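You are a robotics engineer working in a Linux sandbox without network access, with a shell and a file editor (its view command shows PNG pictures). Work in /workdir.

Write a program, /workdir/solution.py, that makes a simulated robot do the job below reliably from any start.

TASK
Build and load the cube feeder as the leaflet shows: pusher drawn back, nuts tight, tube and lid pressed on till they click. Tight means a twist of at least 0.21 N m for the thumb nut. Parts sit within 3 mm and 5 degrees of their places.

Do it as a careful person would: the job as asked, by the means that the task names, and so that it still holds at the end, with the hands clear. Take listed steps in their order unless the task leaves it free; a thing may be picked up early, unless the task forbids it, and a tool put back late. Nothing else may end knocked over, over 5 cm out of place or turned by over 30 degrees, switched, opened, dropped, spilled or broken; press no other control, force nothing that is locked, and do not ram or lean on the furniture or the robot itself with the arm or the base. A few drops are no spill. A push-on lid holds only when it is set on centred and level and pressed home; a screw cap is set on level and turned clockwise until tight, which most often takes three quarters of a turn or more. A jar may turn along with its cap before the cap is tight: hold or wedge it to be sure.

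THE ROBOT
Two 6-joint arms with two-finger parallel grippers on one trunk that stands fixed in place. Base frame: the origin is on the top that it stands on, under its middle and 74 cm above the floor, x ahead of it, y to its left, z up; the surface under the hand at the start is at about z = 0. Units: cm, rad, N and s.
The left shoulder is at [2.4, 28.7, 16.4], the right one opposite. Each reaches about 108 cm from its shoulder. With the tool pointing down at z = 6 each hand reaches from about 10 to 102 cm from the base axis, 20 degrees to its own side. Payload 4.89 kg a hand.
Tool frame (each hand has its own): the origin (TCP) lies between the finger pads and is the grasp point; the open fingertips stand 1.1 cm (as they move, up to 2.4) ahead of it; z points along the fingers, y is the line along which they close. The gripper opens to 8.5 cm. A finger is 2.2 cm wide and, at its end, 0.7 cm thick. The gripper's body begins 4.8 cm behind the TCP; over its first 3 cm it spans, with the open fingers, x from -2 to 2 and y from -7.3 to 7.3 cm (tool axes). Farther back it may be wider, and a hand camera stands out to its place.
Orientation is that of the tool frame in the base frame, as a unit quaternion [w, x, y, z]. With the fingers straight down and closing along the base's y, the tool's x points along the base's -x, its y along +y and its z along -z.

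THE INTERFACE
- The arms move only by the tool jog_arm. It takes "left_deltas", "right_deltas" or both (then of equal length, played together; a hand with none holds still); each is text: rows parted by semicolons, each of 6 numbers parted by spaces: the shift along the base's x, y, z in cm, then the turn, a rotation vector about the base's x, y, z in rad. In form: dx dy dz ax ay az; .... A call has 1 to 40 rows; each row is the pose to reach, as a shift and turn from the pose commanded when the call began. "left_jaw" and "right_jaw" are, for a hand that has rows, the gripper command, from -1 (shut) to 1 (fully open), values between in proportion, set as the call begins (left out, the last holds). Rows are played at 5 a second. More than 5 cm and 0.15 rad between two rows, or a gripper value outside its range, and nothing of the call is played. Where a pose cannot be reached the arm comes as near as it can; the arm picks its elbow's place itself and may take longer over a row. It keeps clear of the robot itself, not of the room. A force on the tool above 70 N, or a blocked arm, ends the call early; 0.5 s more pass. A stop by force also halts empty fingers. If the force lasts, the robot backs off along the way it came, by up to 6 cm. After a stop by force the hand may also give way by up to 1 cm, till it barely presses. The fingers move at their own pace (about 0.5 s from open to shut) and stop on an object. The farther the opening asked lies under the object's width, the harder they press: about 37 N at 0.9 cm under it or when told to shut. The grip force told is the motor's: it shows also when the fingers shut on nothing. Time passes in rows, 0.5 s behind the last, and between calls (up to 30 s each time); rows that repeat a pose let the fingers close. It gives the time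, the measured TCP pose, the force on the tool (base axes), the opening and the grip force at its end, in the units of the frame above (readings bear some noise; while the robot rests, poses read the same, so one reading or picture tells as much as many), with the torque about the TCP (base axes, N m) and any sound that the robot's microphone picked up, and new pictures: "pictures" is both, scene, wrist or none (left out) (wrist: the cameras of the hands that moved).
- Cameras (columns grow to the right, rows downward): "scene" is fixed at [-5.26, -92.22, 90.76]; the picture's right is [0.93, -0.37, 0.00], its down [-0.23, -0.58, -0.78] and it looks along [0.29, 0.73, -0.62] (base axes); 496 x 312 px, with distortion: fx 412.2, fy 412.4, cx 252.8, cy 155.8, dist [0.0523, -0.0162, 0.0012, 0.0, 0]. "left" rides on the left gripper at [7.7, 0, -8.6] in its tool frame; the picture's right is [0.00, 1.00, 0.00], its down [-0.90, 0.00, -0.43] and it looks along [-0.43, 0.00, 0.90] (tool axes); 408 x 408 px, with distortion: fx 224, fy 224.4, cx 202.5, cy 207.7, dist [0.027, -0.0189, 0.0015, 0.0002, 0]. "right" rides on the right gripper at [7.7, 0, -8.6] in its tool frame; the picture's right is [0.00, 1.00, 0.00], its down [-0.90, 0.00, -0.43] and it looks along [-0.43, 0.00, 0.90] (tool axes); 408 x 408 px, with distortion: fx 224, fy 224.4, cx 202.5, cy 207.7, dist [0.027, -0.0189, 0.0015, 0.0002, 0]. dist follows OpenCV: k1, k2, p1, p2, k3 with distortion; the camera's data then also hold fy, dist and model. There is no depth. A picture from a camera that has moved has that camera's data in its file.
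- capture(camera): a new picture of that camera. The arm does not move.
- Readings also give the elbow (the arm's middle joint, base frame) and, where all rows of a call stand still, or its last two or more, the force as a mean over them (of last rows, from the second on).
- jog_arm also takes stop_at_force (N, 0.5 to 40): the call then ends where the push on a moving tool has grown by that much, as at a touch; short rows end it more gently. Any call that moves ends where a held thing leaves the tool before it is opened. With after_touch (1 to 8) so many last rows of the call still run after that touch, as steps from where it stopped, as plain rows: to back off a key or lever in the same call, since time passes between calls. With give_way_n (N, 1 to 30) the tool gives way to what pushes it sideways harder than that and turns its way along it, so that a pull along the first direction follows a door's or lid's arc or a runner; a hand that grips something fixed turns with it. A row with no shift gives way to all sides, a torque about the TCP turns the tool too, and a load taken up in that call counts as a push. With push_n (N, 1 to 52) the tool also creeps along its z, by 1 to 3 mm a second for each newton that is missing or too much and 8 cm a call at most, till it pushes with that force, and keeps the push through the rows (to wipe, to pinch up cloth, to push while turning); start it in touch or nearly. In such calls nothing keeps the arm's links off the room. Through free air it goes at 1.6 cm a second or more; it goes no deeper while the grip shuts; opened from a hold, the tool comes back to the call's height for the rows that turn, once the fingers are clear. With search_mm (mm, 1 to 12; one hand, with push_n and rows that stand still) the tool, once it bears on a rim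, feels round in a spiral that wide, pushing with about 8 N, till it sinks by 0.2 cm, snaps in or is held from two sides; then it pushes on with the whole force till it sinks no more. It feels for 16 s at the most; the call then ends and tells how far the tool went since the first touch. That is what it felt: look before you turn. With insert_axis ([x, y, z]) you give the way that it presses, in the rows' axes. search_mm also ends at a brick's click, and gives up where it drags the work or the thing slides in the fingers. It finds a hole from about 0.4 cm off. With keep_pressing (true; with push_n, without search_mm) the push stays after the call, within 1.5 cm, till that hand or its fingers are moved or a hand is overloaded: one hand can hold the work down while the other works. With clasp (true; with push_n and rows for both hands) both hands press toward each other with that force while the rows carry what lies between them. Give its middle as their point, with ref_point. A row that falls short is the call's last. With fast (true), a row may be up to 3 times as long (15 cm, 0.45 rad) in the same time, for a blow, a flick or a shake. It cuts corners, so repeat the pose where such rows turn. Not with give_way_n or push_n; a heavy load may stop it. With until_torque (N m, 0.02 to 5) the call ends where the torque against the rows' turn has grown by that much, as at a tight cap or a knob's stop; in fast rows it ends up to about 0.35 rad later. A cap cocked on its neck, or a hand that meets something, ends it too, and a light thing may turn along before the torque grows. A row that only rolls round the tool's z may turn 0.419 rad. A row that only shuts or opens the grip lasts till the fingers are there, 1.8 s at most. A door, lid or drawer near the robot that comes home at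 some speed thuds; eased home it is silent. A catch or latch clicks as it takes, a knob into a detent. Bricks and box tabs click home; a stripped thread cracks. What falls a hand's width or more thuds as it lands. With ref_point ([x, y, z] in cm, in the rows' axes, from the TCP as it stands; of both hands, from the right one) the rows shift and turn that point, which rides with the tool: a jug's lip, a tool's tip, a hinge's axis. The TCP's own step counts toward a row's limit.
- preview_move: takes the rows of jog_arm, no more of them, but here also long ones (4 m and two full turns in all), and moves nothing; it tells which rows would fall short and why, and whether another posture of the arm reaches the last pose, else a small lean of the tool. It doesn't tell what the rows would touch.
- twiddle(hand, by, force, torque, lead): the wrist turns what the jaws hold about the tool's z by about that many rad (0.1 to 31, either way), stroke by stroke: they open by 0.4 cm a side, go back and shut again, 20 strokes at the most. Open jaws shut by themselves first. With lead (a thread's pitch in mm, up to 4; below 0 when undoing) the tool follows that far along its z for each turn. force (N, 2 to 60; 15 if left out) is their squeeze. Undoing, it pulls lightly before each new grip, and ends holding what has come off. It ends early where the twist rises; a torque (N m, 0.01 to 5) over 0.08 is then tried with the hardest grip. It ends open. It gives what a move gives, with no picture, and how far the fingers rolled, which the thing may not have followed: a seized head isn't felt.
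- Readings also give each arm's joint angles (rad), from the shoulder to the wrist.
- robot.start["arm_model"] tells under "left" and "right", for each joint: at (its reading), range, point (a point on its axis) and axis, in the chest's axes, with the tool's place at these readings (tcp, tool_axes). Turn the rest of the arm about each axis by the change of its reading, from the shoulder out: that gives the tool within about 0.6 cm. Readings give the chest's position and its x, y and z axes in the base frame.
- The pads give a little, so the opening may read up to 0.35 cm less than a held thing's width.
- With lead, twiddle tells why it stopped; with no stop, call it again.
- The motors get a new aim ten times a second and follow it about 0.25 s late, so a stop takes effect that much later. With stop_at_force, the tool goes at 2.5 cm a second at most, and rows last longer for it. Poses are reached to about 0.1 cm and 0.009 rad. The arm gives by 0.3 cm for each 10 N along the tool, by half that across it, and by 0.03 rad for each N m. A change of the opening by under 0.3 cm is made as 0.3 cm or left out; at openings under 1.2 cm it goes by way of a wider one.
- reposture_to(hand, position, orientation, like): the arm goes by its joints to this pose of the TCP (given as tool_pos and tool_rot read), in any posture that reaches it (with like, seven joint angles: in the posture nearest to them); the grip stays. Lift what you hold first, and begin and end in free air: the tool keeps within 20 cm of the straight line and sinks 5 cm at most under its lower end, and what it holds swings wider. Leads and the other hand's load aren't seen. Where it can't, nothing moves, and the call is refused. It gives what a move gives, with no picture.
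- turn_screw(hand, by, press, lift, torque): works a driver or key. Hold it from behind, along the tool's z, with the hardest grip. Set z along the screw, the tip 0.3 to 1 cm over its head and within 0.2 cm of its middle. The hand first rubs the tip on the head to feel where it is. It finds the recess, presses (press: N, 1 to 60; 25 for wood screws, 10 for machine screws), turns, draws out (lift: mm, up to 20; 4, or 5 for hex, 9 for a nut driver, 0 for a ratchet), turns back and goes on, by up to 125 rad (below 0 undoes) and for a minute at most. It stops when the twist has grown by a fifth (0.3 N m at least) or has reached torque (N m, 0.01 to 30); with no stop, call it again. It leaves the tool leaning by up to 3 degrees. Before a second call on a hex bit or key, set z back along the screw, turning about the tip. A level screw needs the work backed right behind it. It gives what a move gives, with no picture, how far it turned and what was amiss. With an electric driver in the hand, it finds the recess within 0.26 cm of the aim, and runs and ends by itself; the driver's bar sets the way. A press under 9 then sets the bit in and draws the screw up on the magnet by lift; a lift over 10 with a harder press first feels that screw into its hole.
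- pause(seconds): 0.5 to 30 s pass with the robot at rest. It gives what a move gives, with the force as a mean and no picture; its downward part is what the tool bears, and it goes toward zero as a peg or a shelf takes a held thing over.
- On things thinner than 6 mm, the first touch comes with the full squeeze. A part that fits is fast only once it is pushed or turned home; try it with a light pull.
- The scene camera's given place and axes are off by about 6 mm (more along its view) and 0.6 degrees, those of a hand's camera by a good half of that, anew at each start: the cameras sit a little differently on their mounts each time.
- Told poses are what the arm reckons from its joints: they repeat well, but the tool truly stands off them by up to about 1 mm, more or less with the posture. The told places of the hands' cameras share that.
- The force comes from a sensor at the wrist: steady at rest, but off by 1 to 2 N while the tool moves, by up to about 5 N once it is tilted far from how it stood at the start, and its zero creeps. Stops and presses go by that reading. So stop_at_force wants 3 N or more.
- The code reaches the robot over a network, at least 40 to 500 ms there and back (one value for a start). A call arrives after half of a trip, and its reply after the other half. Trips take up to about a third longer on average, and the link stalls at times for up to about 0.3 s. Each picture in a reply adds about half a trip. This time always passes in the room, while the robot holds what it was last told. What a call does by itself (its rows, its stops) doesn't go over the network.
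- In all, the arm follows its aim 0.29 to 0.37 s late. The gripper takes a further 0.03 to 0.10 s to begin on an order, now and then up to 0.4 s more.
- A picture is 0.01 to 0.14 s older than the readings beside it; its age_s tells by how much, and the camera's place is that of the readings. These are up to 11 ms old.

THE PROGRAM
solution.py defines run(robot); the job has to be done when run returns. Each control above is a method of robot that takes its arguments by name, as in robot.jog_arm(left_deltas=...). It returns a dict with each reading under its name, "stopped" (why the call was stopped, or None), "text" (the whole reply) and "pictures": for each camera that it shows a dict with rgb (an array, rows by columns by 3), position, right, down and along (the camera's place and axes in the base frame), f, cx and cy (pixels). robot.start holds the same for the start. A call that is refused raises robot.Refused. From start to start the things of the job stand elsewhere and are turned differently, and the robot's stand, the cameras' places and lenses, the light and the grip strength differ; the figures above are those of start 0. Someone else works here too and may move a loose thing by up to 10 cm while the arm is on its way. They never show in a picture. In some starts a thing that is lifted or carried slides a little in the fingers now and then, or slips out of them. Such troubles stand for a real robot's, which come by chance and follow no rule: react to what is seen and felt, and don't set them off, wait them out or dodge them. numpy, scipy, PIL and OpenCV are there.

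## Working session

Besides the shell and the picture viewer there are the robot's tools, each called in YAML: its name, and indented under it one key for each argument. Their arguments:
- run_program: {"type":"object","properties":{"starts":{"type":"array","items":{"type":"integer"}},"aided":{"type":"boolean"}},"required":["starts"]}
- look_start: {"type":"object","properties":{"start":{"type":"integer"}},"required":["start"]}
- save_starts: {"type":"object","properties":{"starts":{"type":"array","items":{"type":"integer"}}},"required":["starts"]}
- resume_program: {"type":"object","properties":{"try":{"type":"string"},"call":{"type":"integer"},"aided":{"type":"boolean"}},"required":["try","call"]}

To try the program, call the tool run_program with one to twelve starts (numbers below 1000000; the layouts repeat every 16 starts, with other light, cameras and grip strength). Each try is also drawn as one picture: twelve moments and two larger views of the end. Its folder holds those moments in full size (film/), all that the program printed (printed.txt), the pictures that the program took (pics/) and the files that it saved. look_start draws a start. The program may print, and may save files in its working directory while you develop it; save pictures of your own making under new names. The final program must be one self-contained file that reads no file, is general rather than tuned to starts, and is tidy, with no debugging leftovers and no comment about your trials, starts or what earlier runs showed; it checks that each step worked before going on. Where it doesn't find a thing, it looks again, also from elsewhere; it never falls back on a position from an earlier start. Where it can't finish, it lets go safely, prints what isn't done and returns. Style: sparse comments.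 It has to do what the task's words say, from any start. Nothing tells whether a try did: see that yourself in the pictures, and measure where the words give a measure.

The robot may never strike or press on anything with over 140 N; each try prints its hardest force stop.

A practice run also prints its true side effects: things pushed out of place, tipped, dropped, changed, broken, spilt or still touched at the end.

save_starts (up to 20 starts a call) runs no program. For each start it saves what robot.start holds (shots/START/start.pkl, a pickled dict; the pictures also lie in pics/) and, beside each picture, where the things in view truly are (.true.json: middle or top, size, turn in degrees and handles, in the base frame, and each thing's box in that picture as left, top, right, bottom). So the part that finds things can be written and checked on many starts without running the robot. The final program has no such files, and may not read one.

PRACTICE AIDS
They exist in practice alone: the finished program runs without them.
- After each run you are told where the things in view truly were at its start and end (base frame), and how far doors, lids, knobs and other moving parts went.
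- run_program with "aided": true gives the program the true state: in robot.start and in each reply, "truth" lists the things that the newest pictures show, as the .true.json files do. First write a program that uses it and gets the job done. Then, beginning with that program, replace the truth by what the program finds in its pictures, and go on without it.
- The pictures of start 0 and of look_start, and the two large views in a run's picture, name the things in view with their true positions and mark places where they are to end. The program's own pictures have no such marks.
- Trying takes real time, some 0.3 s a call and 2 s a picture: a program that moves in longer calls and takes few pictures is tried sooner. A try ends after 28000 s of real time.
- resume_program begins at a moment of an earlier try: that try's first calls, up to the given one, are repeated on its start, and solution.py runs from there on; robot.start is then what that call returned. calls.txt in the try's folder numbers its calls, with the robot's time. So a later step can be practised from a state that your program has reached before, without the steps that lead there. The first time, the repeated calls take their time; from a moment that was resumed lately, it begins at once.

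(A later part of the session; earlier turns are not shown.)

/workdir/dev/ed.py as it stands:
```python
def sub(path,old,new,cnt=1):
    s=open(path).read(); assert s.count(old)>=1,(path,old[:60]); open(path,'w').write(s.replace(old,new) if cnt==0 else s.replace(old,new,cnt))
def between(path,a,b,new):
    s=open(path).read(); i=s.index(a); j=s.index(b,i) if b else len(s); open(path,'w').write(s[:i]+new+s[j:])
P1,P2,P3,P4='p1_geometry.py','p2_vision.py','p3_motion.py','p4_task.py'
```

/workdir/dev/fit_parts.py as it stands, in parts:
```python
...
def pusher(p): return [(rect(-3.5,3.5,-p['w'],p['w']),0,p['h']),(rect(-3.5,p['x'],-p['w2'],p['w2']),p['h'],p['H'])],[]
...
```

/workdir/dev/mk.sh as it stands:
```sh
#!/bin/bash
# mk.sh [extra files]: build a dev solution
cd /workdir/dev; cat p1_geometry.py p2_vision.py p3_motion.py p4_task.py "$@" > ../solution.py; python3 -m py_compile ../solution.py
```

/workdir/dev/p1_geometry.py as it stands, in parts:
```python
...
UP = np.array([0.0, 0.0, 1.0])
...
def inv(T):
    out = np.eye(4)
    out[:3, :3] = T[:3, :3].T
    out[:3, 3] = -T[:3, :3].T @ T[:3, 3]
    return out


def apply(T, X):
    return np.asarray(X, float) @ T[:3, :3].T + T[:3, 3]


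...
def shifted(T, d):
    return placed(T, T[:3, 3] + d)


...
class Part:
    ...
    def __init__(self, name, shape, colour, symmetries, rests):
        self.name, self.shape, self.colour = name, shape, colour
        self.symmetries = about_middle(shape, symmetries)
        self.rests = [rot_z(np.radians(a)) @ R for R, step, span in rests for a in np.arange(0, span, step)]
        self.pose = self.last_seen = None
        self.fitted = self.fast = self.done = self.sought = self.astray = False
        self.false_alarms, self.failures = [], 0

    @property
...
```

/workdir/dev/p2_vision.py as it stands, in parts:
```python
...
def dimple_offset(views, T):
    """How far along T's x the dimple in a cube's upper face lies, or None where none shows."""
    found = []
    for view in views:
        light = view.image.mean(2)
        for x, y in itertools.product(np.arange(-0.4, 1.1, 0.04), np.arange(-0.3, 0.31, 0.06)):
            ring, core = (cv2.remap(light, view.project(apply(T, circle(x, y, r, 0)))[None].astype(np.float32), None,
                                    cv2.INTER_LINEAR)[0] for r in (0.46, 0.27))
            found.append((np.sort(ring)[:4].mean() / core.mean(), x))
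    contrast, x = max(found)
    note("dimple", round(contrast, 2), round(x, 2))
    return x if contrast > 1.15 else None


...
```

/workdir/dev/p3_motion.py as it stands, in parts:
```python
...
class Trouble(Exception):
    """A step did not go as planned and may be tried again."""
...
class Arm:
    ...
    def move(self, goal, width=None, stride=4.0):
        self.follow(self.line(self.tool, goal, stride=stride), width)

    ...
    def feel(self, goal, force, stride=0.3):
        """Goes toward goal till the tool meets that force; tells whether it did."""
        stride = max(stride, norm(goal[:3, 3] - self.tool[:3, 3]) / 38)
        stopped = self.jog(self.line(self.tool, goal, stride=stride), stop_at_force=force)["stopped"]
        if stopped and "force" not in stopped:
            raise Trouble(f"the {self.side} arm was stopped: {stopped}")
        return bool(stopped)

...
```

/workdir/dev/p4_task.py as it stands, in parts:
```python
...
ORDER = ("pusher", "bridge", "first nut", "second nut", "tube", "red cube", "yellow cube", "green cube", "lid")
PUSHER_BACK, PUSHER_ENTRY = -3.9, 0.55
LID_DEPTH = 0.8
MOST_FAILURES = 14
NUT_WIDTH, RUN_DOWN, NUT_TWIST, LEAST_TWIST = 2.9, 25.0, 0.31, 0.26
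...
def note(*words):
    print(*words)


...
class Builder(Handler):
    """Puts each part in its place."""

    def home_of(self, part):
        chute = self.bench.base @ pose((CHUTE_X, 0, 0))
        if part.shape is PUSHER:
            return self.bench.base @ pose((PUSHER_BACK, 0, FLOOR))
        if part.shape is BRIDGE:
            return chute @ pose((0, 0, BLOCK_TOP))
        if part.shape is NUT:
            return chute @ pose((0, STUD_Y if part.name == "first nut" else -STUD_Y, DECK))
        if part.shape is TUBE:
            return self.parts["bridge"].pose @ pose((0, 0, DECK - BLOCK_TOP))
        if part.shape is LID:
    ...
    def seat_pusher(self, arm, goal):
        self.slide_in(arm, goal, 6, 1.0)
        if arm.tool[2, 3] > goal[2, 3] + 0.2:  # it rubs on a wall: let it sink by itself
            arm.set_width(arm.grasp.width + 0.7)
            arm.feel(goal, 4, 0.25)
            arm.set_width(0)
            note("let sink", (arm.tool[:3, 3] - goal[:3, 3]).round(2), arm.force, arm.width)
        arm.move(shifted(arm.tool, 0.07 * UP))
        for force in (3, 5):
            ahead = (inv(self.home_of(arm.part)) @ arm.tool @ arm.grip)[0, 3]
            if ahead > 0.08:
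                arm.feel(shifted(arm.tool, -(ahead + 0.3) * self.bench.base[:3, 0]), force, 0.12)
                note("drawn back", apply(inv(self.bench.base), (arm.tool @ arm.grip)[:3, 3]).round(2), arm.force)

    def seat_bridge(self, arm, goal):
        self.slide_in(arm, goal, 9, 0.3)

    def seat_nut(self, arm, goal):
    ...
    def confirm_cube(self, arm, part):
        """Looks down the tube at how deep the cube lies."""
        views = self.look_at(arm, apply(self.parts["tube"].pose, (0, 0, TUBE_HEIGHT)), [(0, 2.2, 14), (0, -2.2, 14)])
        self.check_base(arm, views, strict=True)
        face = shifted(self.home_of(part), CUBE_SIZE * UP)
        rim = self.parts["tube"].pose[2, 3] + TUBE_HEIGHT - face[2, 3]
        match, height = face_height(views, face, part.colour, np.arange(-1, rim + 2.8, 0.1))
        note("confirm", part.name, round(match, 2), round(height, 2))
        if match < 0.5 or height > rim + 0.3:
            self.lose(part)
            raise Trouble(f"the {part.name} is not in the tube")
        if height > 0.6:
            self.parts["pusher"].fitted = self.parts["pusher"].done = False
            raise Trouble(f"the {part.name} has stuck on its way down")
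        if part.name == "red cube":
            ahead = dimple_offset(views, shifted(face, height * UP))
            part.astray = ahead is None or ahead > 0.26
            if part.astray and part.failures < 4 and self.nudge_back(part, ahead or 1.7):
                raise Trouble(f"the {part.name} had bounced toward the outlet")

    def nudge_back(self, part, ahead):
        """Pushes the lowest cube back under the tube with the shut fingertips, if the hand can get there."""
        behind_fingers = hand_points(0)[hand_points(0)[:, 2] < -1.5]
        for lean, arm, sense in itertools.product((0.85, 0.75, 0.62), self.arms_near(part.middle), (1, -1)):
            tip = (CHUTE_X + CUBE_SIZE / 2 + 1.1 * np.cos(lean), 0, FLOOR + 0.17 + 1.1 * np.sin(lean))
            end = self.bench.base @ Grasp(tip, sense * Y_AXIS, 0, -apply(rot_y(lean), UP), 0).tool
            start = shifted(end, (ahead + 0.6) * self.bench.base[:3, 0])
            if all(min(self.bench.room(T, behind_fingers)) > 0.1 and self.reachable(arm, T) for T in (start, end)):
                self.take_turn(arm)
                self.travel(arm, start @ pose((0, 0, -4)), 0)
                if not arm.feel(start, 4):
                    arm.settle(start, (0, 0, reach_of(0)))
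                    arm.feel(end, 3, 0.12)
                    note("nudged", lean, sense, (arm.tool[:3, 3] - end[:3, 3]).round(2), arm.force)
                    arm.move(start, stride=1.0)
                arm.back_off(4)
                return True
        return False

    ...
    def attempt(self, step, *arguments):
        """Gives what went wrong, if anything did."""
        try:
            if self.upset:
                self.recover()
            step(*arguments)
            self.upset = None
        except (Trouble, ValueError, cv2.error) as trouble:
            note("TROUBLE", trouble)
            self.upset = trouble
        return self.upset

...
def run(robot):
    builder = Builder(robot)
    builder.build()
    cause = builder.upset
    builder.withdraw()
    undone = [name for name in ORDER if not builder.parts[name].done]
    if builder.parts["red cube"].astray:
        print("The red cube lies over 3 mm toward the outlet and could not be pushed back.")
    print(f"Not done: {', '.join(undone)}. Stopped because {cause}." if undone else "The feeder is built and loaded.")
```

View /workdir/m.png

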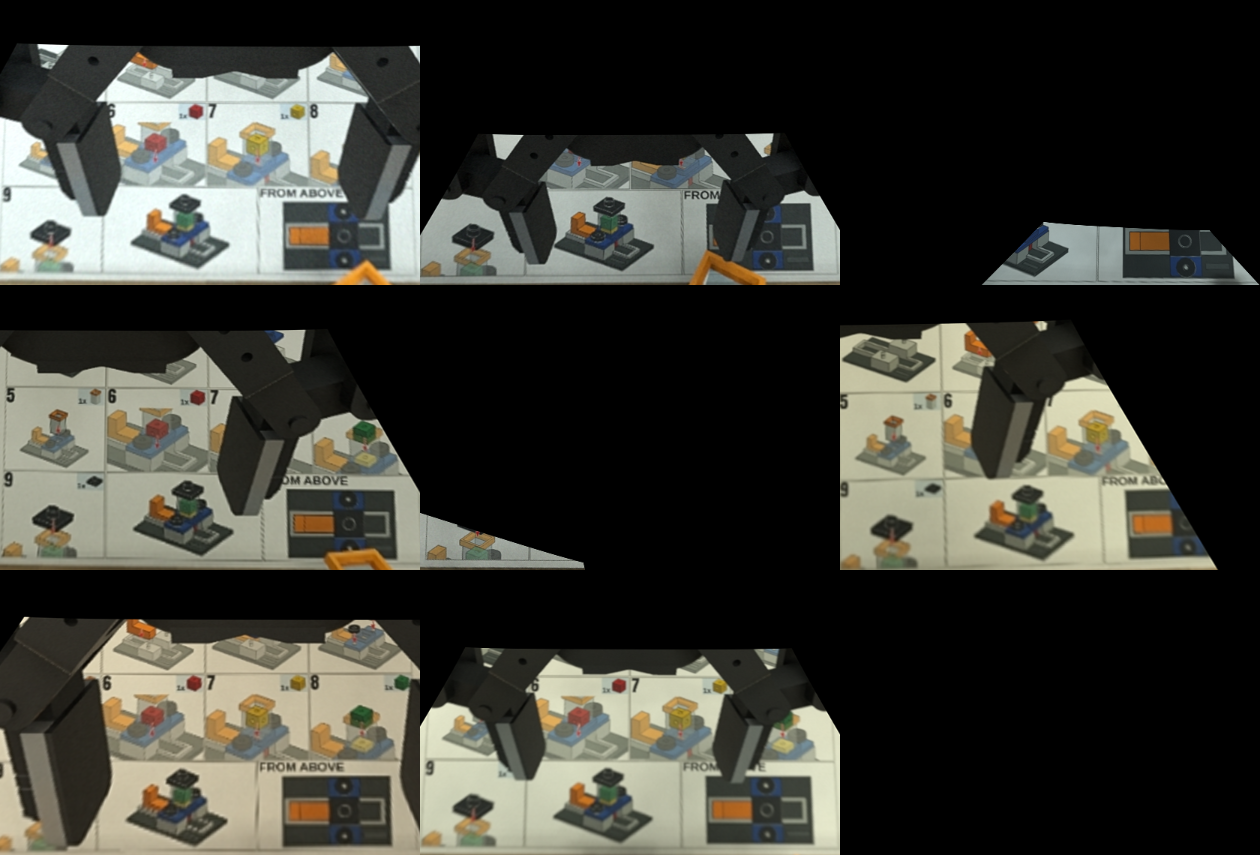

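```bash
cd /workdir/runs; for d in 024_* 025_* 027_start14 030_start[0179]; do echo "$d $(grep 'drawn back' $d/log.txt | sed 's/.*drawn back//' | tr '\n' ' ') | $(grep 'confirm pusher' $d/log.txt | sed 's/.*pusher [0-9.]* [0-9.]* \[ *\([-0-9.]*\).*/\1/' | tr '\n' ' ')"; done
```

```text
024_start15  [-3.84  0.01  1.04] [ 0.1 -0.7 -0.4]  | 0.09 0.17 0.15 
024_start18  [-3.87 -0.02  1.1 ] [ 0.3  0.5 -0.9]  | 0.02 0.08 0.07 
024_start19  [-3.91 -0.04  0.96] [-1.5 -0.2  0.1]  | 0.01 0.06 0.04 
024_start24  [-3.83  0.05  1.07] [ 1.1 -0.2 -1.1]  | 0. 0.02 0.02 
024_start29  [-3.9   0.01  1.01] [ 0.1 -1.5  0. ]  | 0.09 0.1 0.07 
024_start37  [-3.95  0.01  0.95] [ 0.1 -1.4 -0.9]  | 0.02 
025_start32  [-3.75 -0.    1.01] [ 0.5 -0.8 -0.5]  [-3.77 -0.02  1.01] [ 1.1 -1.3 -0.6]  | 0.01 0.02 0.01 
025_start35  [-3.97 -0.01  1.07] [-0.5 -0.4 -0.8]  | -0. 0.01 0.04 
025_start36  [-3.95 -0.03  1.07] [ 0.5 -0.8 -0.3]  | 0.03 
025_start37  [-3.92 -0.02  1.05] [-0.2 -1.2 -0.7]  | -0. 0.03 0.03 
025_start38  [-3.85  0.01  1.02] [ 1.2  0.3 -0.7]  | -0.01 -0. -0. 
025_start45  [-3.78 -0.06  0.99] [-0.1 -1.5 -0.5]  [-3.79 -0.05  0.98] [-0.1 -1.7 -0.2]  | 0.01 -0. 0. 
027_start14  [-3.88  0.07  0.99] [-0.3  1.5 -0.3]  | 0.03 0.05 0.02 
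030_start0  [-3.91  0.02  1.09] [-0.1 -1.4 -0.5]  | -0.01 0.09 0.08 
030_start1  [-3.9   0.02  1.1 ] [-0.4 -1.3 -0.3]  | 0.02 0.09 0.09 
030_start7  [-3.9   0.02  1.09] [ 1.9  0.5 -0.5]  | 0. -0. -0.01 
030_start9  [-3.92 -0.01  1.14] [ 0.7 -1.6 -0.3]  | 0.07 0.11 0.1 
```

```bash
cd /workdir/dev && python3 - <<'E'
from ed import *
sub(P1,"""        self.fitted = self.fast = self.done = self.sought = self.astray = False
        self.false_alarms, self.failures = [], 0
""","""        self.fitted = self.fast = self.done = self.sought = False
        self.false_alarms, self.failures = [], 0
""")
sub(P2,'''    """How far along T's x the dimple in a cube's upper face lies, or None where none shows."""''',
 '''    """How far along T's x the dimple in a cube's upper face lies; far ahead where none shows."""''')
sub(P2,"    return x if contrast > 1.15 else None","    return x if contrast > 1.15 else 1.7")
sub(P4,'''    """Puts each part in its place."""

''','''    """Puts each part in its place."""

    bounce = 0.0  # how far toward the outlet the lowest cube has come to rest

''')
sub(P4,"""        arm.move(shifted(arm.tool, 0.07 * UP))
        for force in (3, 5):
            ahead = (inv(self.home_of(arm.part)) @ arm.tool @ arm.grip)[0, 3]
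            if ahead > 0.08:
                arm.feel(shifted(arm.tool, -(ahead + 0.3) * self.bench.base[:3, 0]), force, 0.12)
""","""        arm.move(shifted(arm.tool, 0.07 * UP))
        forward, home = self.bench.base[:3, 0], self.home_of(arm.part)
        if self.bounce < -MOST_BOUNCE:  # a short stroke brings the lowest cube under the tube
            arm.feel(shifted(arm.tool, PUSHER_GAP * forward), 4, 0.12)
            note("stroke", apply(inv(self.bench.base), (arm.tool @ arm.grip)[:3, 3]).round(2), arm.force)
        for force in (3, 5):
            ahead = (inv(home) @ arm.tool @ arm.grip)[0, 3]
            if ahead > 0.08:
                arm.feel(shifted(arm.tool, -(ahead + 0.3) * forward), force, 0.12)
""")
sub(P4,"PUSHER_BACK, PUSHER_ENTRY = -3.9, 0.55\nLID_DEPTH = 0.8\n","PUSHER_BACK, PUSHER_ENTRY, PUSHER_GAP = -3.9, 0.55, 0.33\nLID_DEPTH, MOST_BOUNCE = 0.8, 0.19\n")
between(P4,"        if height > 0.6:\n","    def nudge_back",'''        pusher = self.parts["pusher"]
        if height > 0.6:
            pusher.fitted = pusher.done = False
            raise Trouble(f"the {part.name} has stuck on its way down")
        if part.name == "red cube":
            self.bounce = dimple_offset(views, shifted(face, height * UP))
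            if part.failures < 4 and self.bounce > MOST_BOUNCE and self.nudge_back(part):
                raise Trouble(f"the {part.name} had bounced toward the outlet")
            if part.failures < 3 and self.bounce < -MOST_BOUNCE - 0.04:
                pusher.fitted = pusher.done = False
                raise Trouble(f"the {part.name} has bounced back against the pusher")

''')
sub(P4,"    def nudge_back(self, part, ahead):","    def nudge_back(self, part):")
sub(P4,"(ahead + 0.6) * self.bench.base","(self.bounce + 0.6) * self.bench.base")
sub(P4,"""    if builder.parts["red cube"].astray:
        print("The red cube lies over 3 mm toward the outlet and could not be pushed back.")
""","""    if abs(builder.bounce) > 0.3:
        print("The red cube lies over 3 mm off its place and could not be pushed there.")
""")
E
sed -n '/^def between/,$p' ed.py; grep -n -A14 "pusher = self.parts" p4_task.py; cat x3.py; cat x4.py; ls ../runs/025_start32/*.state | tr '\n' ' '; grep -n "red cube\|dimple" ../runs/025_start32/log.txt | cut -c1-120; sed -n 268,276p ../runs/025_start32/calls.txt | cut -c1-100
```

```text
def between(path,a,b,new):
    s=open(path).read(); i=s.index(a); j=s.index(b,i) if b else len(s); open(path,'w').write(s[:i]+new+s[j:])
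P1,P2,P3,P4='p1_geometry.py','p2_vision.py','p3_motion.py','p4_task.py'
809:        pusher = self.parts["pusher"]
810-        if height > 0.6:
811-            pusher.fitted = pusher.done = False
812-            raise Trouble(f"the {part.name} has stuck on its way down")
813-        if part.name == "red cube":
814-            self.bounce = dimple_offset(views, shifted(face, height * UP))
815-            if part.failures < 4 and self.bounce > MOST_BOUNCE and self.nudge_back(part):
816-                raise Trouble(f"the {part.name} had bounced toward the outlet")
817-            if part.failures < 3 and self.bounce < -MOST_BOUNCE - 0.04:
818-                pusher.fitted = pusher.done = False
819-                raise Trouble(f"the {part.name} has bounced back against the pusher")
820-
821-    def nudge_back(self, part):
822-        """Pushes the lowest cube back under the tube with the shut fingertips, if the hand can get there."""
823-        behind_fingers = hand_points(0)[hand_points(0)[:, 2] < -1.5]

MOST_FAILURES=6
def run(robot):
    import glob
    t=robot.start['time']
    path=min(CANDS,key=lambda c:abs(c[0]-t))[1]
    b=load_state(robot,'/workdir/runs/'+path); b.take_stock=lambda:None
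    for p in b.parts.values(): p.failures=0
    b.build(); print([n for n in ORDER if not b.parts[n].done], b.upset); b.withdraw()
CANDS=[(586,'027_start12/c328.state'),(768,'027_start2/c376.state'),(634,'027_start0/c248.state')]
../runs/025_start32/c103.state ../runs/025_start32/c127.state ../runs/025_start32/c139.state ../runs/025_start32/c143.state ../runs/025_start32/c155.state ../runs/025_start32/c159.state ../runs/025_start32/c165.state ../runs/025_start32/c191.state ../runs/025_start32/c214.state ../runs/025_start32/c218.state ../runs/025_start32/c231.state ../runs/025_start32/c234.state ../runs/025_start32/c241.state ../runs/025_start32/c245.state ../runs/025_start32/c249.state ../runs/025_start32/c261.state ../runs/025_start32/c267.state ../runs/025_start32/c270.state ../runs/025_start32/c274.state ../runs/025_start32/c286.state ../runs/025_start32/c291.state ../runs/025_start32/c294.state ../runs/025_start32/c298.state ../runs/025_start32/c310.state ../runs/025_start32/c314.state ../runs/025_start32/c317.state ../runs/025_start32/c32.state ../runs/025_start32/c321.state ../runs/025_start32/c333.state ../runs/025_start32/c340.state ../runs/025_start32/c345.state ../runs/025_start32/c349.state ../runs/025_start32/c45.state ../runs/025_start32/c48.state ../runs/025_start32/c54.state ../runs/025_start32/c58.state ../runs/025_start32/c70.state ../runs/025_start32/c74.state ../runs/025_start32/c77.state ../runs/025_start32/c81.state ../runs/025_start32/c94.state ../runs/025_start32/c97.state 11:[c32 v13 67s] sighted red cube False [(0.83, [53.3, -26.1, 1.3], 1), (0.52, [32.8, 37.7, 1.5], 10)]
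109:[c255 v53 541s] examined red cube right 0.86 [ 53.21 -26.05   1.34] [-4.2  0.6]
110:[c257 v54 549s] above red cube 0.81 [-0.01 -0.02  0.  ] lean 0 depth 0.5 w 2.5
111:[c260 v54 555s] gripped red cube 2.48 31.5 [0.6 0.2 0.5]
112:[c263 v55 563s] in hand red cube (0.9, [-0.0, -0.05, 0.01], 0) (0.9, [0.0, -0.03, -0.0], -1)
116:[c274 v57 576s] confirm red cube 0.97 0.2
117:[c274 v57 576s] dimple 1.93 -0.28
268 570.2 s jog_arm
269 571.7 s jog_arm
270 573.1 s jog_arm
271 575.2 s jog_arm
272 575.4 s capture
273 576.9 s jog_arm
274 577.1 s capture
275 580.1 s jog_arm
276 580.3 s capture
```

```bash
cd /workdir/dev && python3 - <<'E'
from ed import *
sub(P4,"LID_DEPTH, MOST_BOUNCE = 0.8, 0.19\n","LID_DEPTH = 0.8\nBOUNCE_BACK, BOUNCE_AHEAD = -0.25, 0.19\n")
sub(P4,"if self.bounce < -MOST_BOUNCE:","if self.bounce < BOUNCE_BACK:")
sub(P4,"self.bounce > MOST_BOUNCE and","self.bounce > BOUNCE_AHEAD and")
sub(P4,"self.bounce < -MOST_BOUNCE - 0.04:","self.bounce < BOUNCE_BACK:")
sub(P4,"except (Trouble, ValueError, cv2.error) as trouble:\n            note(\"TROUBLE\", trouble)\n","except Exception as trouble:\n            print(f\"Setback: {trouble}.\")\n            note(\"TROUBLE\", repr(trouble))\n")
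E
cat dbg.py; sed -n 408,418p ../runs/030_start3/calls.txt; ls ../runs/030_start3/*.state | sed 's/.*\/c//;s/.state//' | sort -n | tr '\n' ' ' | cut -c1-400;  sed -n 368,372p ../runs/030_start3/calls.txt
```

```text
# ==== dev hooks
import pickle as _pk, time as _time
_LOG=[]; _SEEN=[]
_old_look=Arm.look
def _look(self):
    v=_old_look(self); _LOG.append(0); v.n=len(_LOG)-1
    _pk.dump((self.side,self.readings['pictures'][self.side],v.tool,v.width,self.eye.mount,self.eye.zoom,self.eye.tint),open('v%03d.pkl'%v.n,'wb'))
    return v
Arm.look=_look
_NC=[0]; _T=[0]
_old_call=Arm.call
def _call(self,control,**a):
    r=_old_call(self,control,**a); _NC[0]+=1; _T[0]=r.get('time',_T[0])
    extra={k:v for k,v in r.items() if not k.startswith(('left_','right_','chest','left ','right ','stopped')) and k not in('text','pictures','truth','time','taken','stops so far')}
    st=r.get('stopped') or ''
    if 'changed by as much as was asked' in st: st=''
    if st or extra: note('   >',control,st[:160],extra or '',self.tool[:3,3].round(2),self.force)
    return r
Arm.call=_call
np.set_printoptions(suppress=True)
def note(*w):
    with open('log.txt','a') as f: print('[c%d v%d %ds]'%(_NC[0],len(_LOG)-1,_T[0]),*w,file=f)
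    if w[0] in('TROUBLE','GAVE UP') and not(w[0]=='TROUBLE' and _SEEN.count(str(w[1])[:30])>1 or _SEEN.append(str(w[1])[:30])): print('[c%d]'%_NC[0],*[str(x)[:110] for x in w[1:]])
_old_support=support
def support(shape,T,views,**o):
    s=_old_support(shape,T,views,**o)
    if len(views)<=2 and views[0].camera[2,3]<38 and shape in _SH:
        with open('fits.pkl','ab') as f: _pk.dump((_SH[shape],T,[v.n for v in views],s),f)
    return s
_SH={BASE:'BASE',CUBE:'CUBE',PUSHER:'PUSHER',BRIDGE:'BRIDGE',NUT:'NUT',TUBE:'TUBE',LID:'LID'}
def _enc(k,v): return v.name if isinstance(v,Part) else v.__dict__ if k in('eye','grasp') and v is not None else v
def save_state(b,name,extra=None):
    st=dict(bench={k:getattr(b.bench,k) for k in('board','leaflet','base','clutter','bad_spots')},parts={n:{k:v for k,v in p.__dict__.items() if k not in('shape','rests','symmetries')} for n,p in b.parts.items()},
      arms={s:{k:_enc(k,v) for k,v in a.__dict__.items() if k not in('robot','readings')} for s,a in b.arms.items()},busy=b.busy.side,extra=extra)
    _pk.dump(st,open('c%d.state'%_NC[0],'wb'))
def load_state(robot,path):
    st=_pk.load(open(path,'rb')); b=Builder.__new__(Builder); b.bench=Bench(); b.parts=b.bench.parts; b.bench.__dict__.update(st['bench']); b.arms={}; rd=dict(robot.start)
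    for n,d in st['parts'].items(): b.parts[n].__dict__.update(d)
    for s,d in st['arms'].items():
        a=Arm.__new__(Arm); a.__dict__.update(d); a.robot,a.readings=robot,rd; a.eye=Eye(); a.eye.__dict__.update(d['eye']); a.part=b.parts.get(d['part']); b.arms[s]=a
        if d['grasp']: a.grasp=Grasp.__new__(Grasp); a.grasp.__dict__.update(d['grasp'])
    b.busy=b.arms[st['busy']]; b.upset=None; b.extra=st['extra']; return b
def _wrap(cls,name):
    old=getattr(cls,name)
    def f(self,*a,**k):
        if self.busy is not None and self.bench.base is not None: save_state(self,name,[x for x in a if isinstance(x,np.ndarray)])
        return old(self,*a,**k)
    setattr(cls,name,f)
for _n in('fit','seat_nut','snap_in','seat_cube','seat_bridge','seat_pusher','recover','line_up','wrench','confirm','confirm_cube','set_down'): _wrap(Builder,_n)
408 934.1 s jog_arm
409 934.4 s capture
410 936.2 s jog_arm
411 936.4 s capture
412 945.0 s jog_arm
413 950.1 s jog_arm
414 950.4 s capture
415 955.9 s jog_arm
416 960.6 s jog_arm
417 960.8 s capture
418 962.8 s jog_arm
31 46 48 63 68 72 78 79 95 96 98 116 118 134 135 137 155 171 175 178 182 198 200 223 239 243 253 275 287 291 304 319 326 338 351 355 370 372 458 459 508 557 606 655 704 753 
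368 840.4 s jog_arm
369 844.4 s jog_arm
370 845.8 s jog_arm
371 847.5 s jog_arm
372 848.9 s jog_arm
```

```bash
cd /workdir/dev && sed -i "/if w\[0\] in('TROUBLE','GAVE UP')/d" dbg.py && echo "CANDS=[(573,'025_start32/c270.state'),(849,'030_start3/c372.state')]" > x4.py && ./mk.sh dbg.py x4.py x3.py
```

```text
(no output)
```

resume_program:
  try: "025_start32"
  call: 270

```text
start 32: the program ran to its end; ended at 698 s after 80 calls; force stops 0; side effects: none; picture: runs/032_start32/film.png
truly, at the start (base frame, cm): feeder base middle [37.6, -0.9, 3.8], turned -92.0 degrees; pusher middle [35.8, 15.8, 3.7], turned 96.0 degrees; bridge plate middle [26.9, 4.2, 2.1], turned -175.0 degrees; test cube middle [53.2, -26.0, 1.3], turned 178.0 degrees; test cube middle [45.4, -21.3, 2.5], turned 41.0 degrees; test cube middle [24.8, -16.1, 2.5], turned 78.0 degrees; thumb nut middle [27.5, 15.7, 2.0], turned -2.0 degrees; thumb nut middle [26.8, 22.3, 2.0], turned 45.0 degrees; cube tube middle [48.9, -3.5, 4.5], turned -125.0 degrees; tube lid middle [30.5, -26.4, 2.5], turned -29.0 degrees; feeder leaflet middle [63.1, 2.7, 13.3], turned -90.0 degrees; blue plug middle [54.2, 37.7, 0.7], turned -15.0 degrees; blue plug middle [50.8, 37.7, 0.7], turned -176.0 degrees; green plug middle [47.2, 37.7, 0.7], turned -5.0 degrees; feeder kit board middle [37.6, -0.9, 0.6], turned -92.0 degrees; green plug middle [43.8, 37.7, 0.7], turned -64.0 degrees
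truly, at the end (base frame, cm): feeder base middle [37.5, -0.7, 3.8], turned -93.0 degrees; pusher middle [37.7, 3.2, 4.7], turned -93.0 degrees; bridge plate middle [37.4, -1.9, 5.8], turned -93.0 degrees; thumb nut middle [41.5, -2.2, 6.4], turned -48.0 degrees; thumb nut middle [33.5, -1.7, 6.4], turned -20.0 degrees; cube tube middle [37.4, -1.9, 9.0], turned -92.0 degrees; tube lid middle [37.4, -1.9, 12.8], turned -2.0 degrees; green t-shirt middle [34.0, -54.3, 2.5], its own corners (two of the hem, then the upper outer ends) [[37.8, -55.8, 0.2], [33.7, -50.9, 3.9], [31.8, -43.6, 1.8], [39.2, -64.8, 0.1]], the middle of its top edge [22.1, -49.0, 0.5], 23% lying open; white plug middle [40.2, 37.7, 0.7], turned -5.0 degrees; white plug middle [36.8, 37.7, 0.7], turned -64.0 degrees; green plug middle [43.8, 37.7, 0.7], turned -64.0 degrees; white lead middle [38.5, 49.4, 0.2]; red plug middle [33.2, 37.7, 0.7], turned -4.0 degrees; green lead middle [45.5, 49.4, 0.2]; green plug middle [47.2, 37.7, 0.7], turned -5.0 degrees; red lead middle [31.5, 49.5, 0.2]
[] None
```

resume_program:
  try: "030_start3"
  call: 372

```text
start 3: the program ran to its end; ended at 1278 s after 223 calls; force stops 0; side effects: none; picture: runs/033_start3/film.png
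truly, at the start (base frame, cm): feeder base middle [42.0, 2.5, 3.8], turned 178.0 degrees; pusher middle [28.4, 2.4, 3.7], turned 87.0 degrees; bridge plate middle [24.0, 22.7, 1.7], turned -40.0 degrees; test cube middle [40.3, -35.8, 1.3], turned 17.0 degrees; test cube middle [51.9, -22.1, 1.3], turned 83.0 degrees; test cube middle [30.4, -32.9, 2.5], turned -43.0 degrees; thumb nut middle [38.5, 14.7, 2.0], turned -72.0 degrees; thumb nut middle [43.9, 24.2, 1.0], turned -16.0 degrees; cube tube middle [34.4, -23.4, 4.5], turned 126.0 degrees; tube lid middle [23.1, -29.1, 2.3], turned -110.0 degrees; feeder leaflet middle [63.0, -5.0, 13.3], turned -90.0 degrees; blue plug middle [50.8, 32.7, 0.7], turned -176.0 degrees; blue plug middle [54.2, 32.7, 0.7], turned -15.0 degrees; green plug middle [47.2, 32.7, 0.7], turned -5.0 degrees; green plug middle [43.8, 32.7, 0.7], turned -64.0 degrees; white plug middle [40.2, 32.7, 0.7], turned -5.0 degrees
truly, at the end (base frame, cm): feeder base middle [42.0, 2.5, 3.8], turned 178.0 degrees; pusher middle [45.9, 2.4, 4.7], turned 178.0 degrees; bridge plate middle [40.9, 2.6, 5.8], turned -2.0 degrees; test cube middle [40.7, 2.6, 6.0], turned 87.0 degrees; test cube middle [40.8, 2.5, 8.4], turned -4.0 degrees; thumb nut middle [40.7, -1.5, 6.4], turned 162.0 degrees; thumb nut middle [41.0, 6.5, 6.4], turned -51.0 degrees; cube tube middle [40.9, 2.6, 9.0], turned -3.0 degrees; tube lid middle [40.9, 2.6, 12.8], turned -93.0 degrees; white lead middle [38.5, 44.4, 0.2]; green lead middle [45.5, 44.4, 0.2]; red lead middle [31.5, 44.5, 0.2]; white plug middle [40.2, 32.7, 0.7], turned -5.0 degrees; white plug middle [36.8, 32.7, 0.7], turned -64.0 degrees; green plug middle [43.8, 32.7, 0.7], turned -64.0 degrees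; green t-shirt middle [34.0, -59.3, 2.5], its own corners (two of the hem, then the upper outer ends) [[37.8, -60.8, 0.2], [33.7, -55.9, 3.9], [31.8, -48.6, 1.8], [39.2, -69.8, 0.1]], the middle of its top edge [22.1, -54.0, 0.5], 23% lying open
Setback: the right arm was stopped: stopped in row 36 (right hand): the held thing left the tool; the commanded pose is now the measured one.
[] None
```

```bash
cd /workdir/runs; cat 032_start32/log.txt | cut -c1-150 | head -20; echo; grep -v "base \|in hand" 033_start3/log.txt | cut -c1-170 | head -40
```

```text
[c4 v1 577s] base 0.82 [ 0.013 -0.021  0.   ] -0.03
[c4 v1 577s] confirm red cube 0.98 0.1
[c4 v1 577s] dimple 1.92 -0.24
[c6 v2 579s] base 0.73 [-0.012  0.087 -0.   ] -0.07
[c10 v4 585s] examined yellow cube right 0.86 [ 45.39 -21.32   2.58] [41.2  0.6]
[c12 v5 589s] above yellow cube 0.87 [ 0.   -0.06  0.  ] lean 0 depth 0.5 w 2.5
[c15 v5 594s] gripped yellow cube 2.52 31.8 [-0.1  0.8  0.1]
[c18 v6 600s] in hand yellow cube (0.88, [0.0, -0.07, 0.21], 0) (0.88, [-0.02, -0.05, 0.24], 0)
[c18 v6 600s] base 0.82 [-0.002 -0.088  0.   ] 0.13
[c18 v6 600s] tracked tube 0.88 [ 0. -0.  0.] -0.2
[c26 v8 611s] base 0.83 [ 0.032  0.02  -0.   ] -0.09
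[c26 v8 611s] confirm yellow cube 0.98 -0.0
[c28 v9 614s] base 0.69 [ 0.008 -0.034  0.   ] 0.12
[c32 v11 619s] examined green cube right 0.84 [ 24.83 -16.2    2.56] [-11.7   0.8]
[c34 v12 624s] above green cube 0.87 [-0.03  0.01  0.  ] lean 0 depth 0.5 w 2.5
[c37 v12 629s] gripped green cube 2.48 31.6 [0.1 0.6 0.2]
[c40 v13 634s] in hand green cube (0.87, [0.0, -0.02, 0.07], 0) (0.89, [0.15, -0.02, -0.16], -1)
[c40 v13 634s] base 0.81 [-0.04   0.039 -0.   ] -0.03
[c40 v13 634s] tracked tube 0.92 [-0.01 -0.    0.  ] -0.1
[c49 v15 645s] base 0.84 [ 0.02  -0.008 -0.   ] -0.08

[c4 v1 853s] sighted tube False [(0.64, [26.5, 2.3, 4.7], 172)]
[c10 v4 863s] examined tube right 0.69 [26.13  2.39  4.55] [ -1.4 179.3]
[c12 v5 870s] above tube 0.78 [0.18 0.06 0.  ] lean 59 depth 1.0 w 3.3
[c15 v5 876s] gripped tube 3.36 35.8 [0.9 0.1 0.6]
[c20 v6 887s] set down tube [ 0.02 -0.01  0.43]
[c26 v8 897s] examined tube right 0.66 [ 34.91 -13.69   4.57] [-115.9  113.4]
[c28 v9 906s] above tube 0.88 [-0.09 -0.09 -0.01] lean 53 depth 1.0 w 4.0
[c33 v9 914s] gripped tube 4.0 35.4 [-0.9 -0.1  0.5]
[c38 v10 927s] set down tube [-0.02  0.04 -0.58]
[c44 v12 939s] examined tube right 0.75 [32.39 -9.5   3.18] [28.1 85.8]
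[c46 v13 945s] above tube 0.73 [ 0.05 -0.01  0.07] lean 41 depth 1.0 w 4.0
[c49 v13 951s] gripped tube 4.0 35.6 [ 0.1 -1.4  0.6]
[c54 v14 963s] set down tube [ 0.04  0.04 -0.1 ]
[c60 v16 975s] examined tube right 0.83 [ 32.69 -11.87   4.59] [30.1  0.5]
[c62 v17 980s] above tube 0.83 [0.05 0.06 0.01] lean 0 depth 0.9 w 4.0
[c65 v17 986s] gripped tube 4.0 35.8 [-0.1 -0.5  0.5]
[c68 v18 990s] tracked bridge 0.47 [ 0.11 -0.05 -0.  ] -2.2
[c71 v18 995s] lowered [-0.01  0.05  0.95] [-0.6  0.4 -1.2]
[c72 v18 997s] pressed {} [-0.    0.06  0.22] [-3.3  0.5  7.5]
[c73 v18 999s]    > jog_arm  {'heard': 'snap'} [40.87  2.57 13.19] [-6.4  0.3 25.7]
[c73 v18 999s] pressed home [-0.03  0.09  0.08] [-6.4  0.3 25.7]
[c80 v20 1008s] confirm tube 0.74 0.77 [ 0.02 -0.06  0.13] [0.3 0.4]
[c80 v20 1008s] tracked tube 0.62 [0.03 0.06 0.  ] 0.7
[c84 v22 1013s] confirm pusher 0.87 0.8 [ 0.07 -0.03 -0.  ] [ 0.  -0.1]
[c84 v22 1013s] tracked pusher 0.87 [-0.07  0.01 -0.  ] 0.3
[c86 v23 1017s] doubtful lid 0.0
[c86 v23 1017s] sighted lid False []
[c90 v25 1023s] sighted lid False [(0.79, [23.2, -29.0, 2.3], 14), (0.49, [8.5, -38.8, 3.0], 92)]
[c94 v27 1031s] examined red cube right 0.86 [ 40.31 -35.75   1.34] [16.8  0.6]
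[c96 v28 1036s] above red cube 0.9 [0.01 0.   0.  ] lean 0 depth 0.5 w 2.5
[c99 v28 1042s] gripped red cube 2.49 36.3 [-0.2 -0.1  0.8]
[c102 v29 1048s] tracked tube 0.68 [-0.01  0.02  0.  ] -0.0
[c111 v31 1060s] confirm red cube 0.97 0.2
[c111 v31 1060s] dimple 1.92 0.12
[c117 v34 1070s] examined yellow cube right 0.74 [ 51.94 -22.08   1.31] [83.9  0. ]
[c119 v35 1076s] above yellow cube 0.72 [ 0.06 -0.02  0.  ] lean 0 depth 0.5 w 2.5
[c123 v35 1083s] gripped yellow cube 2.52 35.4 [-0.3  0.1  0.7]
[c126 v36 1088s] tracked tube 0.66 [0.   0.01 0.  ] 0.4
[c137 v38 1102s] confirm yellow cube 0.99 0.1
[c143 v41 1112s] examined green cube right 0.84 [ 30.47 -32.89   2.51] [47.2  1. ]
```

```bash
cd /workdir/dev && cat > x5.py <<'E'
BOUNCE_BACK=-0.15
_fit0=Builder.fit
def _fit(self,part):
    if part.name=='yellow cube': part.failures=99; raise Trouble('test ends')
    _fit0(self,part)
Builder.fit=_fit
E
./mk.sh dbg.py x4.py x3.py x5.py
cat > final.py <<'E'
import re,ast,sys
src=''.join(open(f'/workdir/dev/{p}').read() for p in('p1_geometry.py','p2_vision.py','p3_motion.py','p4_task.py'))
tree=ast.parse(src); drop=set()
for n in ast.walk(tree):
    if isinstance(n,ast.Expr) and isinstance(n.value,ast.Call) and getattr(n.value.func,'id','')=='note': drop|=set(range(n.lineno,n.end_lineno+1))
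    if isinstance(n,ast.FunctionDef) and n.name=='note': drop|=set(range(n.lineno,n.end_lineno+3))
out=''.join(l for k,l in enumerate(src.splitlines(True),1) if k not in drop)
out=re.sub(r'\n{4,}','\n\n\n',out)
compile(out,'s','exec'); open(sys.argv[1] if len(sys.argv)>1 else '/workdir/solution.py','w').write(out)
print(len(out.splitlines()),'lines; long:',[(k,len(l)) for k,l in enumerate(out.splitlines(),1) if len(l)>120])
names=re.findall(r'[A-Za-z_]\w*',out)
import collections; c=collections.Counter(names)
t=ast.parse(out)
print('once:',[n.name for n in ast.walk(t) if isinstance(n,(ast.FunctionDef,ast.ClassDef)) and c[n.name]==1],[x.id for n in ast.walk(t) if isinstance(n,ast.Assign) for y in n.targets for x in ast.walk(y) if isinstance(x,ast.Name) and c[x.id]==1],[x.attr for x in ast.walk(t) if isinstance(x,ast.Attribute) and isinstance(x.ctx,ast.Store) and c[x.attr]==1])
for f in ast.walk(t):
    if isinstance(f,ast.FunctionDef):
        st={x.id for x in ast.walk(f) if isinstance(x,ast.Name) and isinstance(x.ctx,ast.Store)}|{a.arg for a in f.args.args}
        ld={x.id for x in ast.walk(f) if isinstance(x,ast.Name) and isinstance(x.ctx,ast.Load)}
        if st-ld-{'_','self'}: print('unused',f.name,st-ld-{'_','self'})
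E
python3 final.py /tmp/f.py; python3 -m pyflakes /tmp/f.py 2>&1 | head -5
```

```text
2145 lines; long: [(229, 122), (264, 121), (736, 133), (811, 124), (1112, 127), (1251, 123), (1497, 125), (1498, 126), (1521, 121), (1592, 127), (1675, 125), (1861, 124)]
once: [] [] []
python3.13: No module named pyflakes
```

resume_program:
  try: "025_start32"
  call: 270

```text
start 32: the program ran to its end; ended at 630 s after 33 calls; force stops 0; side effects: none; picture: runs/034_start32/film.png
truly, at the start (base frame, cm): feeder base middle [37.6, -0.9, 3.8], turned -92.0 degrees; pusher middle [35.8, 15.8, 3.7], turned 96.0 degrees; bridge plate middle [26.9, 4.2, 2.1], turned -175.0 degrees; test cube middle [53.2, -26.0, 1.3], turned 178.0 degrees; test cube middle [45.4, -21.3, 2.5], turned 41.0 degrees; test cube middle [24.8, -16.1, 2.5], turned 78.0 degrees; thumb nut middle [27.5, 15.7, 2.0], turned -2.0 degrees; thumb nut middle [26.8, 22.3, 2.0], turned 45.0 degrees; cube tube middle [48.9, -3.5, 4.5], turned -125.0 degrees; tube lid middle [30.5, -26.4, 2.5], turned -29.0 degrees; feeder leaflet middle [63.1, 2.7, 13.3], turned -90.0 degrees; blue plug middle [54.2, 37.7, 0.7], turned -15.0 degrees; blue plug middle [50.8, 37.7, 0.7], turned -176.0 degrees; green plug middle [47.2, 37.7, 0.7], turned -5.0 degrees; feeder kit board middle [37.6, -0.9, 0.6], turned -92.0 degrees; green plug middle [43.8, 37.7, 0.7], turned -64.0 degrees
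truly, at the end (base frame, cm): feeder base middle [37.5, -0.7, 3.8], turned -93.0 degrees; pusher middle [37.8, 3.2, 4.7], turned -94.0 degrees; bridge plate middle [37.4, -1.9, 5.8], turned -93.0 degrees; test cube middle [37.4, -1.9, 3.5], turned -136.0 degrees; test cube middle [45.4, -21.3, 2.5], turned 41.0 degrees; test cube middle [24.8, -16.1, 2.5], turned 78.0 degrees; thumb nut middle [41.5, -2.2, 6.4], turned -48.0 degrees; thumb nut middle [33.5, -1.7, 6.4], turned -20.0 degrees; cube tube middle [37.4, -1.9, 9.0], turned -92.0 degrees; tube lid middle [30.5, -26.3, 2.5], turned -29.0 degrees; green t-shirt middle [34.0, -54.3, 2.5], its own corners (two of the hem, then the upper outer ends) [[37.8, -55.8, 0.2], [33.7, -50.9, 3.9], [31.8, -43.6, 1.8], [39.2, -64.8, 0.1]], the middle of its top edge [22.1, -49.0, 0.5], 23% lying open; white plug middle [40.2, 37.7, 0.7], turned -5.0 degrees; white plug middle [36.8, 37.7, 0.7], turned -64.0 degrees; green plug middle [43.8, 37.7, 0.7], turned -64.0 degrees; white lead middle [38.5, 49.4, 0.2]; red plug middle [33.2, 37.7, 0.7], turned -4.0 degrees
Setback: the red cube has bounced back against the pusher.
Setback: test ends.
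['yellow cube', 'green cube', 'lid'] test ends
```

```bash
cd /workdir/runs; cat 034_start32/log.txt | cut -c1-150 | head -30; cd ../dev; for n in 229 264 736 811 1112 1251 1497 1498 1521 1592 1675 1861; do sed -n ${n}p /tmp/f.py; done
```

```text
[c4 v1 576s] base 0.84 [ 0.013 -0.023 -0.   ] -0.04
[c4 v1 576s] confirm red cube 0.98 0.1
[c4 v1 576s] dimple 1.89 -0.28
[c4 v1 576s] TROUBLE Trouble('the red cube has bounced back against the pusher')
[c8 v2 588s] base 0.7 [ 0.123  0.149 -0.   ] -0.32
[c12 v4 593s] examined pusher left 0.74 [37.81  3.21  4.59] [-93.1   0.4]
[c14 v5 599s] above pusher 0.63 [-0.01  0.18  0.  ] lean 0 depth 1.0 w 2.8
[c17 v5 604s] gripped pusher 2.83 31.7 [0.2 0.6 0.1]
[c18 v5 606s] lowered [ 0.   -0.01 -0.11] [0.2 0.5 0.3]
[c20 v5 608s] stroke [-3.56 -0.13  0.96] [-0.1  0.4 -0.2]
[c21 v5 610s] drawn back [-3.9  -0.12  0.9 ] [-0.1 -0.8  0.1]
[c27 v7 619s] base 0.67 [-0.057 -0.063 -0.001] 0.4
[c27 v7 619s] confirm pusher 0.72 0.79 [ 0.02 -0.04 -0.  ] [0.  0.6]
[c27 v7 619s] tracked pusher 0.73 [-0.05 -0.01 -0.  ] 0.8
[c31 v9 623s] base 0.81 [-0.013  0.029 -0.001] -0.1
[c31 v9 623s] confirm red cube 0.97 -0.1
[c31 v9 623s] dimple 2.16 -0.0
[c31 v9 623s] TROUBLE Trouble('test ends')
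BOARD = Shape([box(-BOARD_SIZE[0] / 2, BOARD_SIZE[0] / 2, -BOARD_SIZE[1] / 2, BOARD_SIZE[1] / 2, 0, BOARD_TOP)], step=0.6)
             [(level, 10, 180), (over, 10, 180), (side, 15, 360), (rot_y(PI / 2), 12, 360), (rot_x(PI + 0.3), 12, 360)]),
    differs = norm(apply(slid[1], shape.middle) - apply(kept[1], shape.middle)) > 0.25 or norm(turn_between(slid[1], kept[1])) > 0.06
    return [layer.reshape(x.shape) for layer in colour_share(views, names, np.c_[x.ravel(), y.ravel(), np.full(x.size, z)])]
        return min([self.ground_gap(X).min()] + [shape.distance(apply(inv(T), X), True).min() for shape, T in self.assembly()])
    rests = {tuple((F @ S)[2, :3].round(2)): rest_at(part.shape, F @ S, (0, 0), 0) for F in faces for S in part.symmetries}
            wanted = bench.on_feeder(point) if on_feeder else bench.in_work_area(view.point_at(uv, 2 * part.shape.middle[2]))
            if not wanted or any(norm(point - p) < 1.2 for p in done) or (near is not None and norm((point - near)[:2]) > 18):
        """Looks round where the part was last seen, then on the feeder and over the whole bench from several heights."""
        return align(part.shape, T, views, (2, 1.5, 1.2), (3, 3, 0.006 if grounded else 0.3, 1e-4, 1e-4, 1), blockers=blockers)
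        taken = [*grid[np.minimum(bench.gap(grid + 0.6 * UP, part), bench.gap(grid + 3 * UP, part)) < 0.5], *bench.bad_spots]
            if (in_place or not self.relocate(arm, part, views)) and self.arm_for(part) is arm and not self.make_room(part):
```

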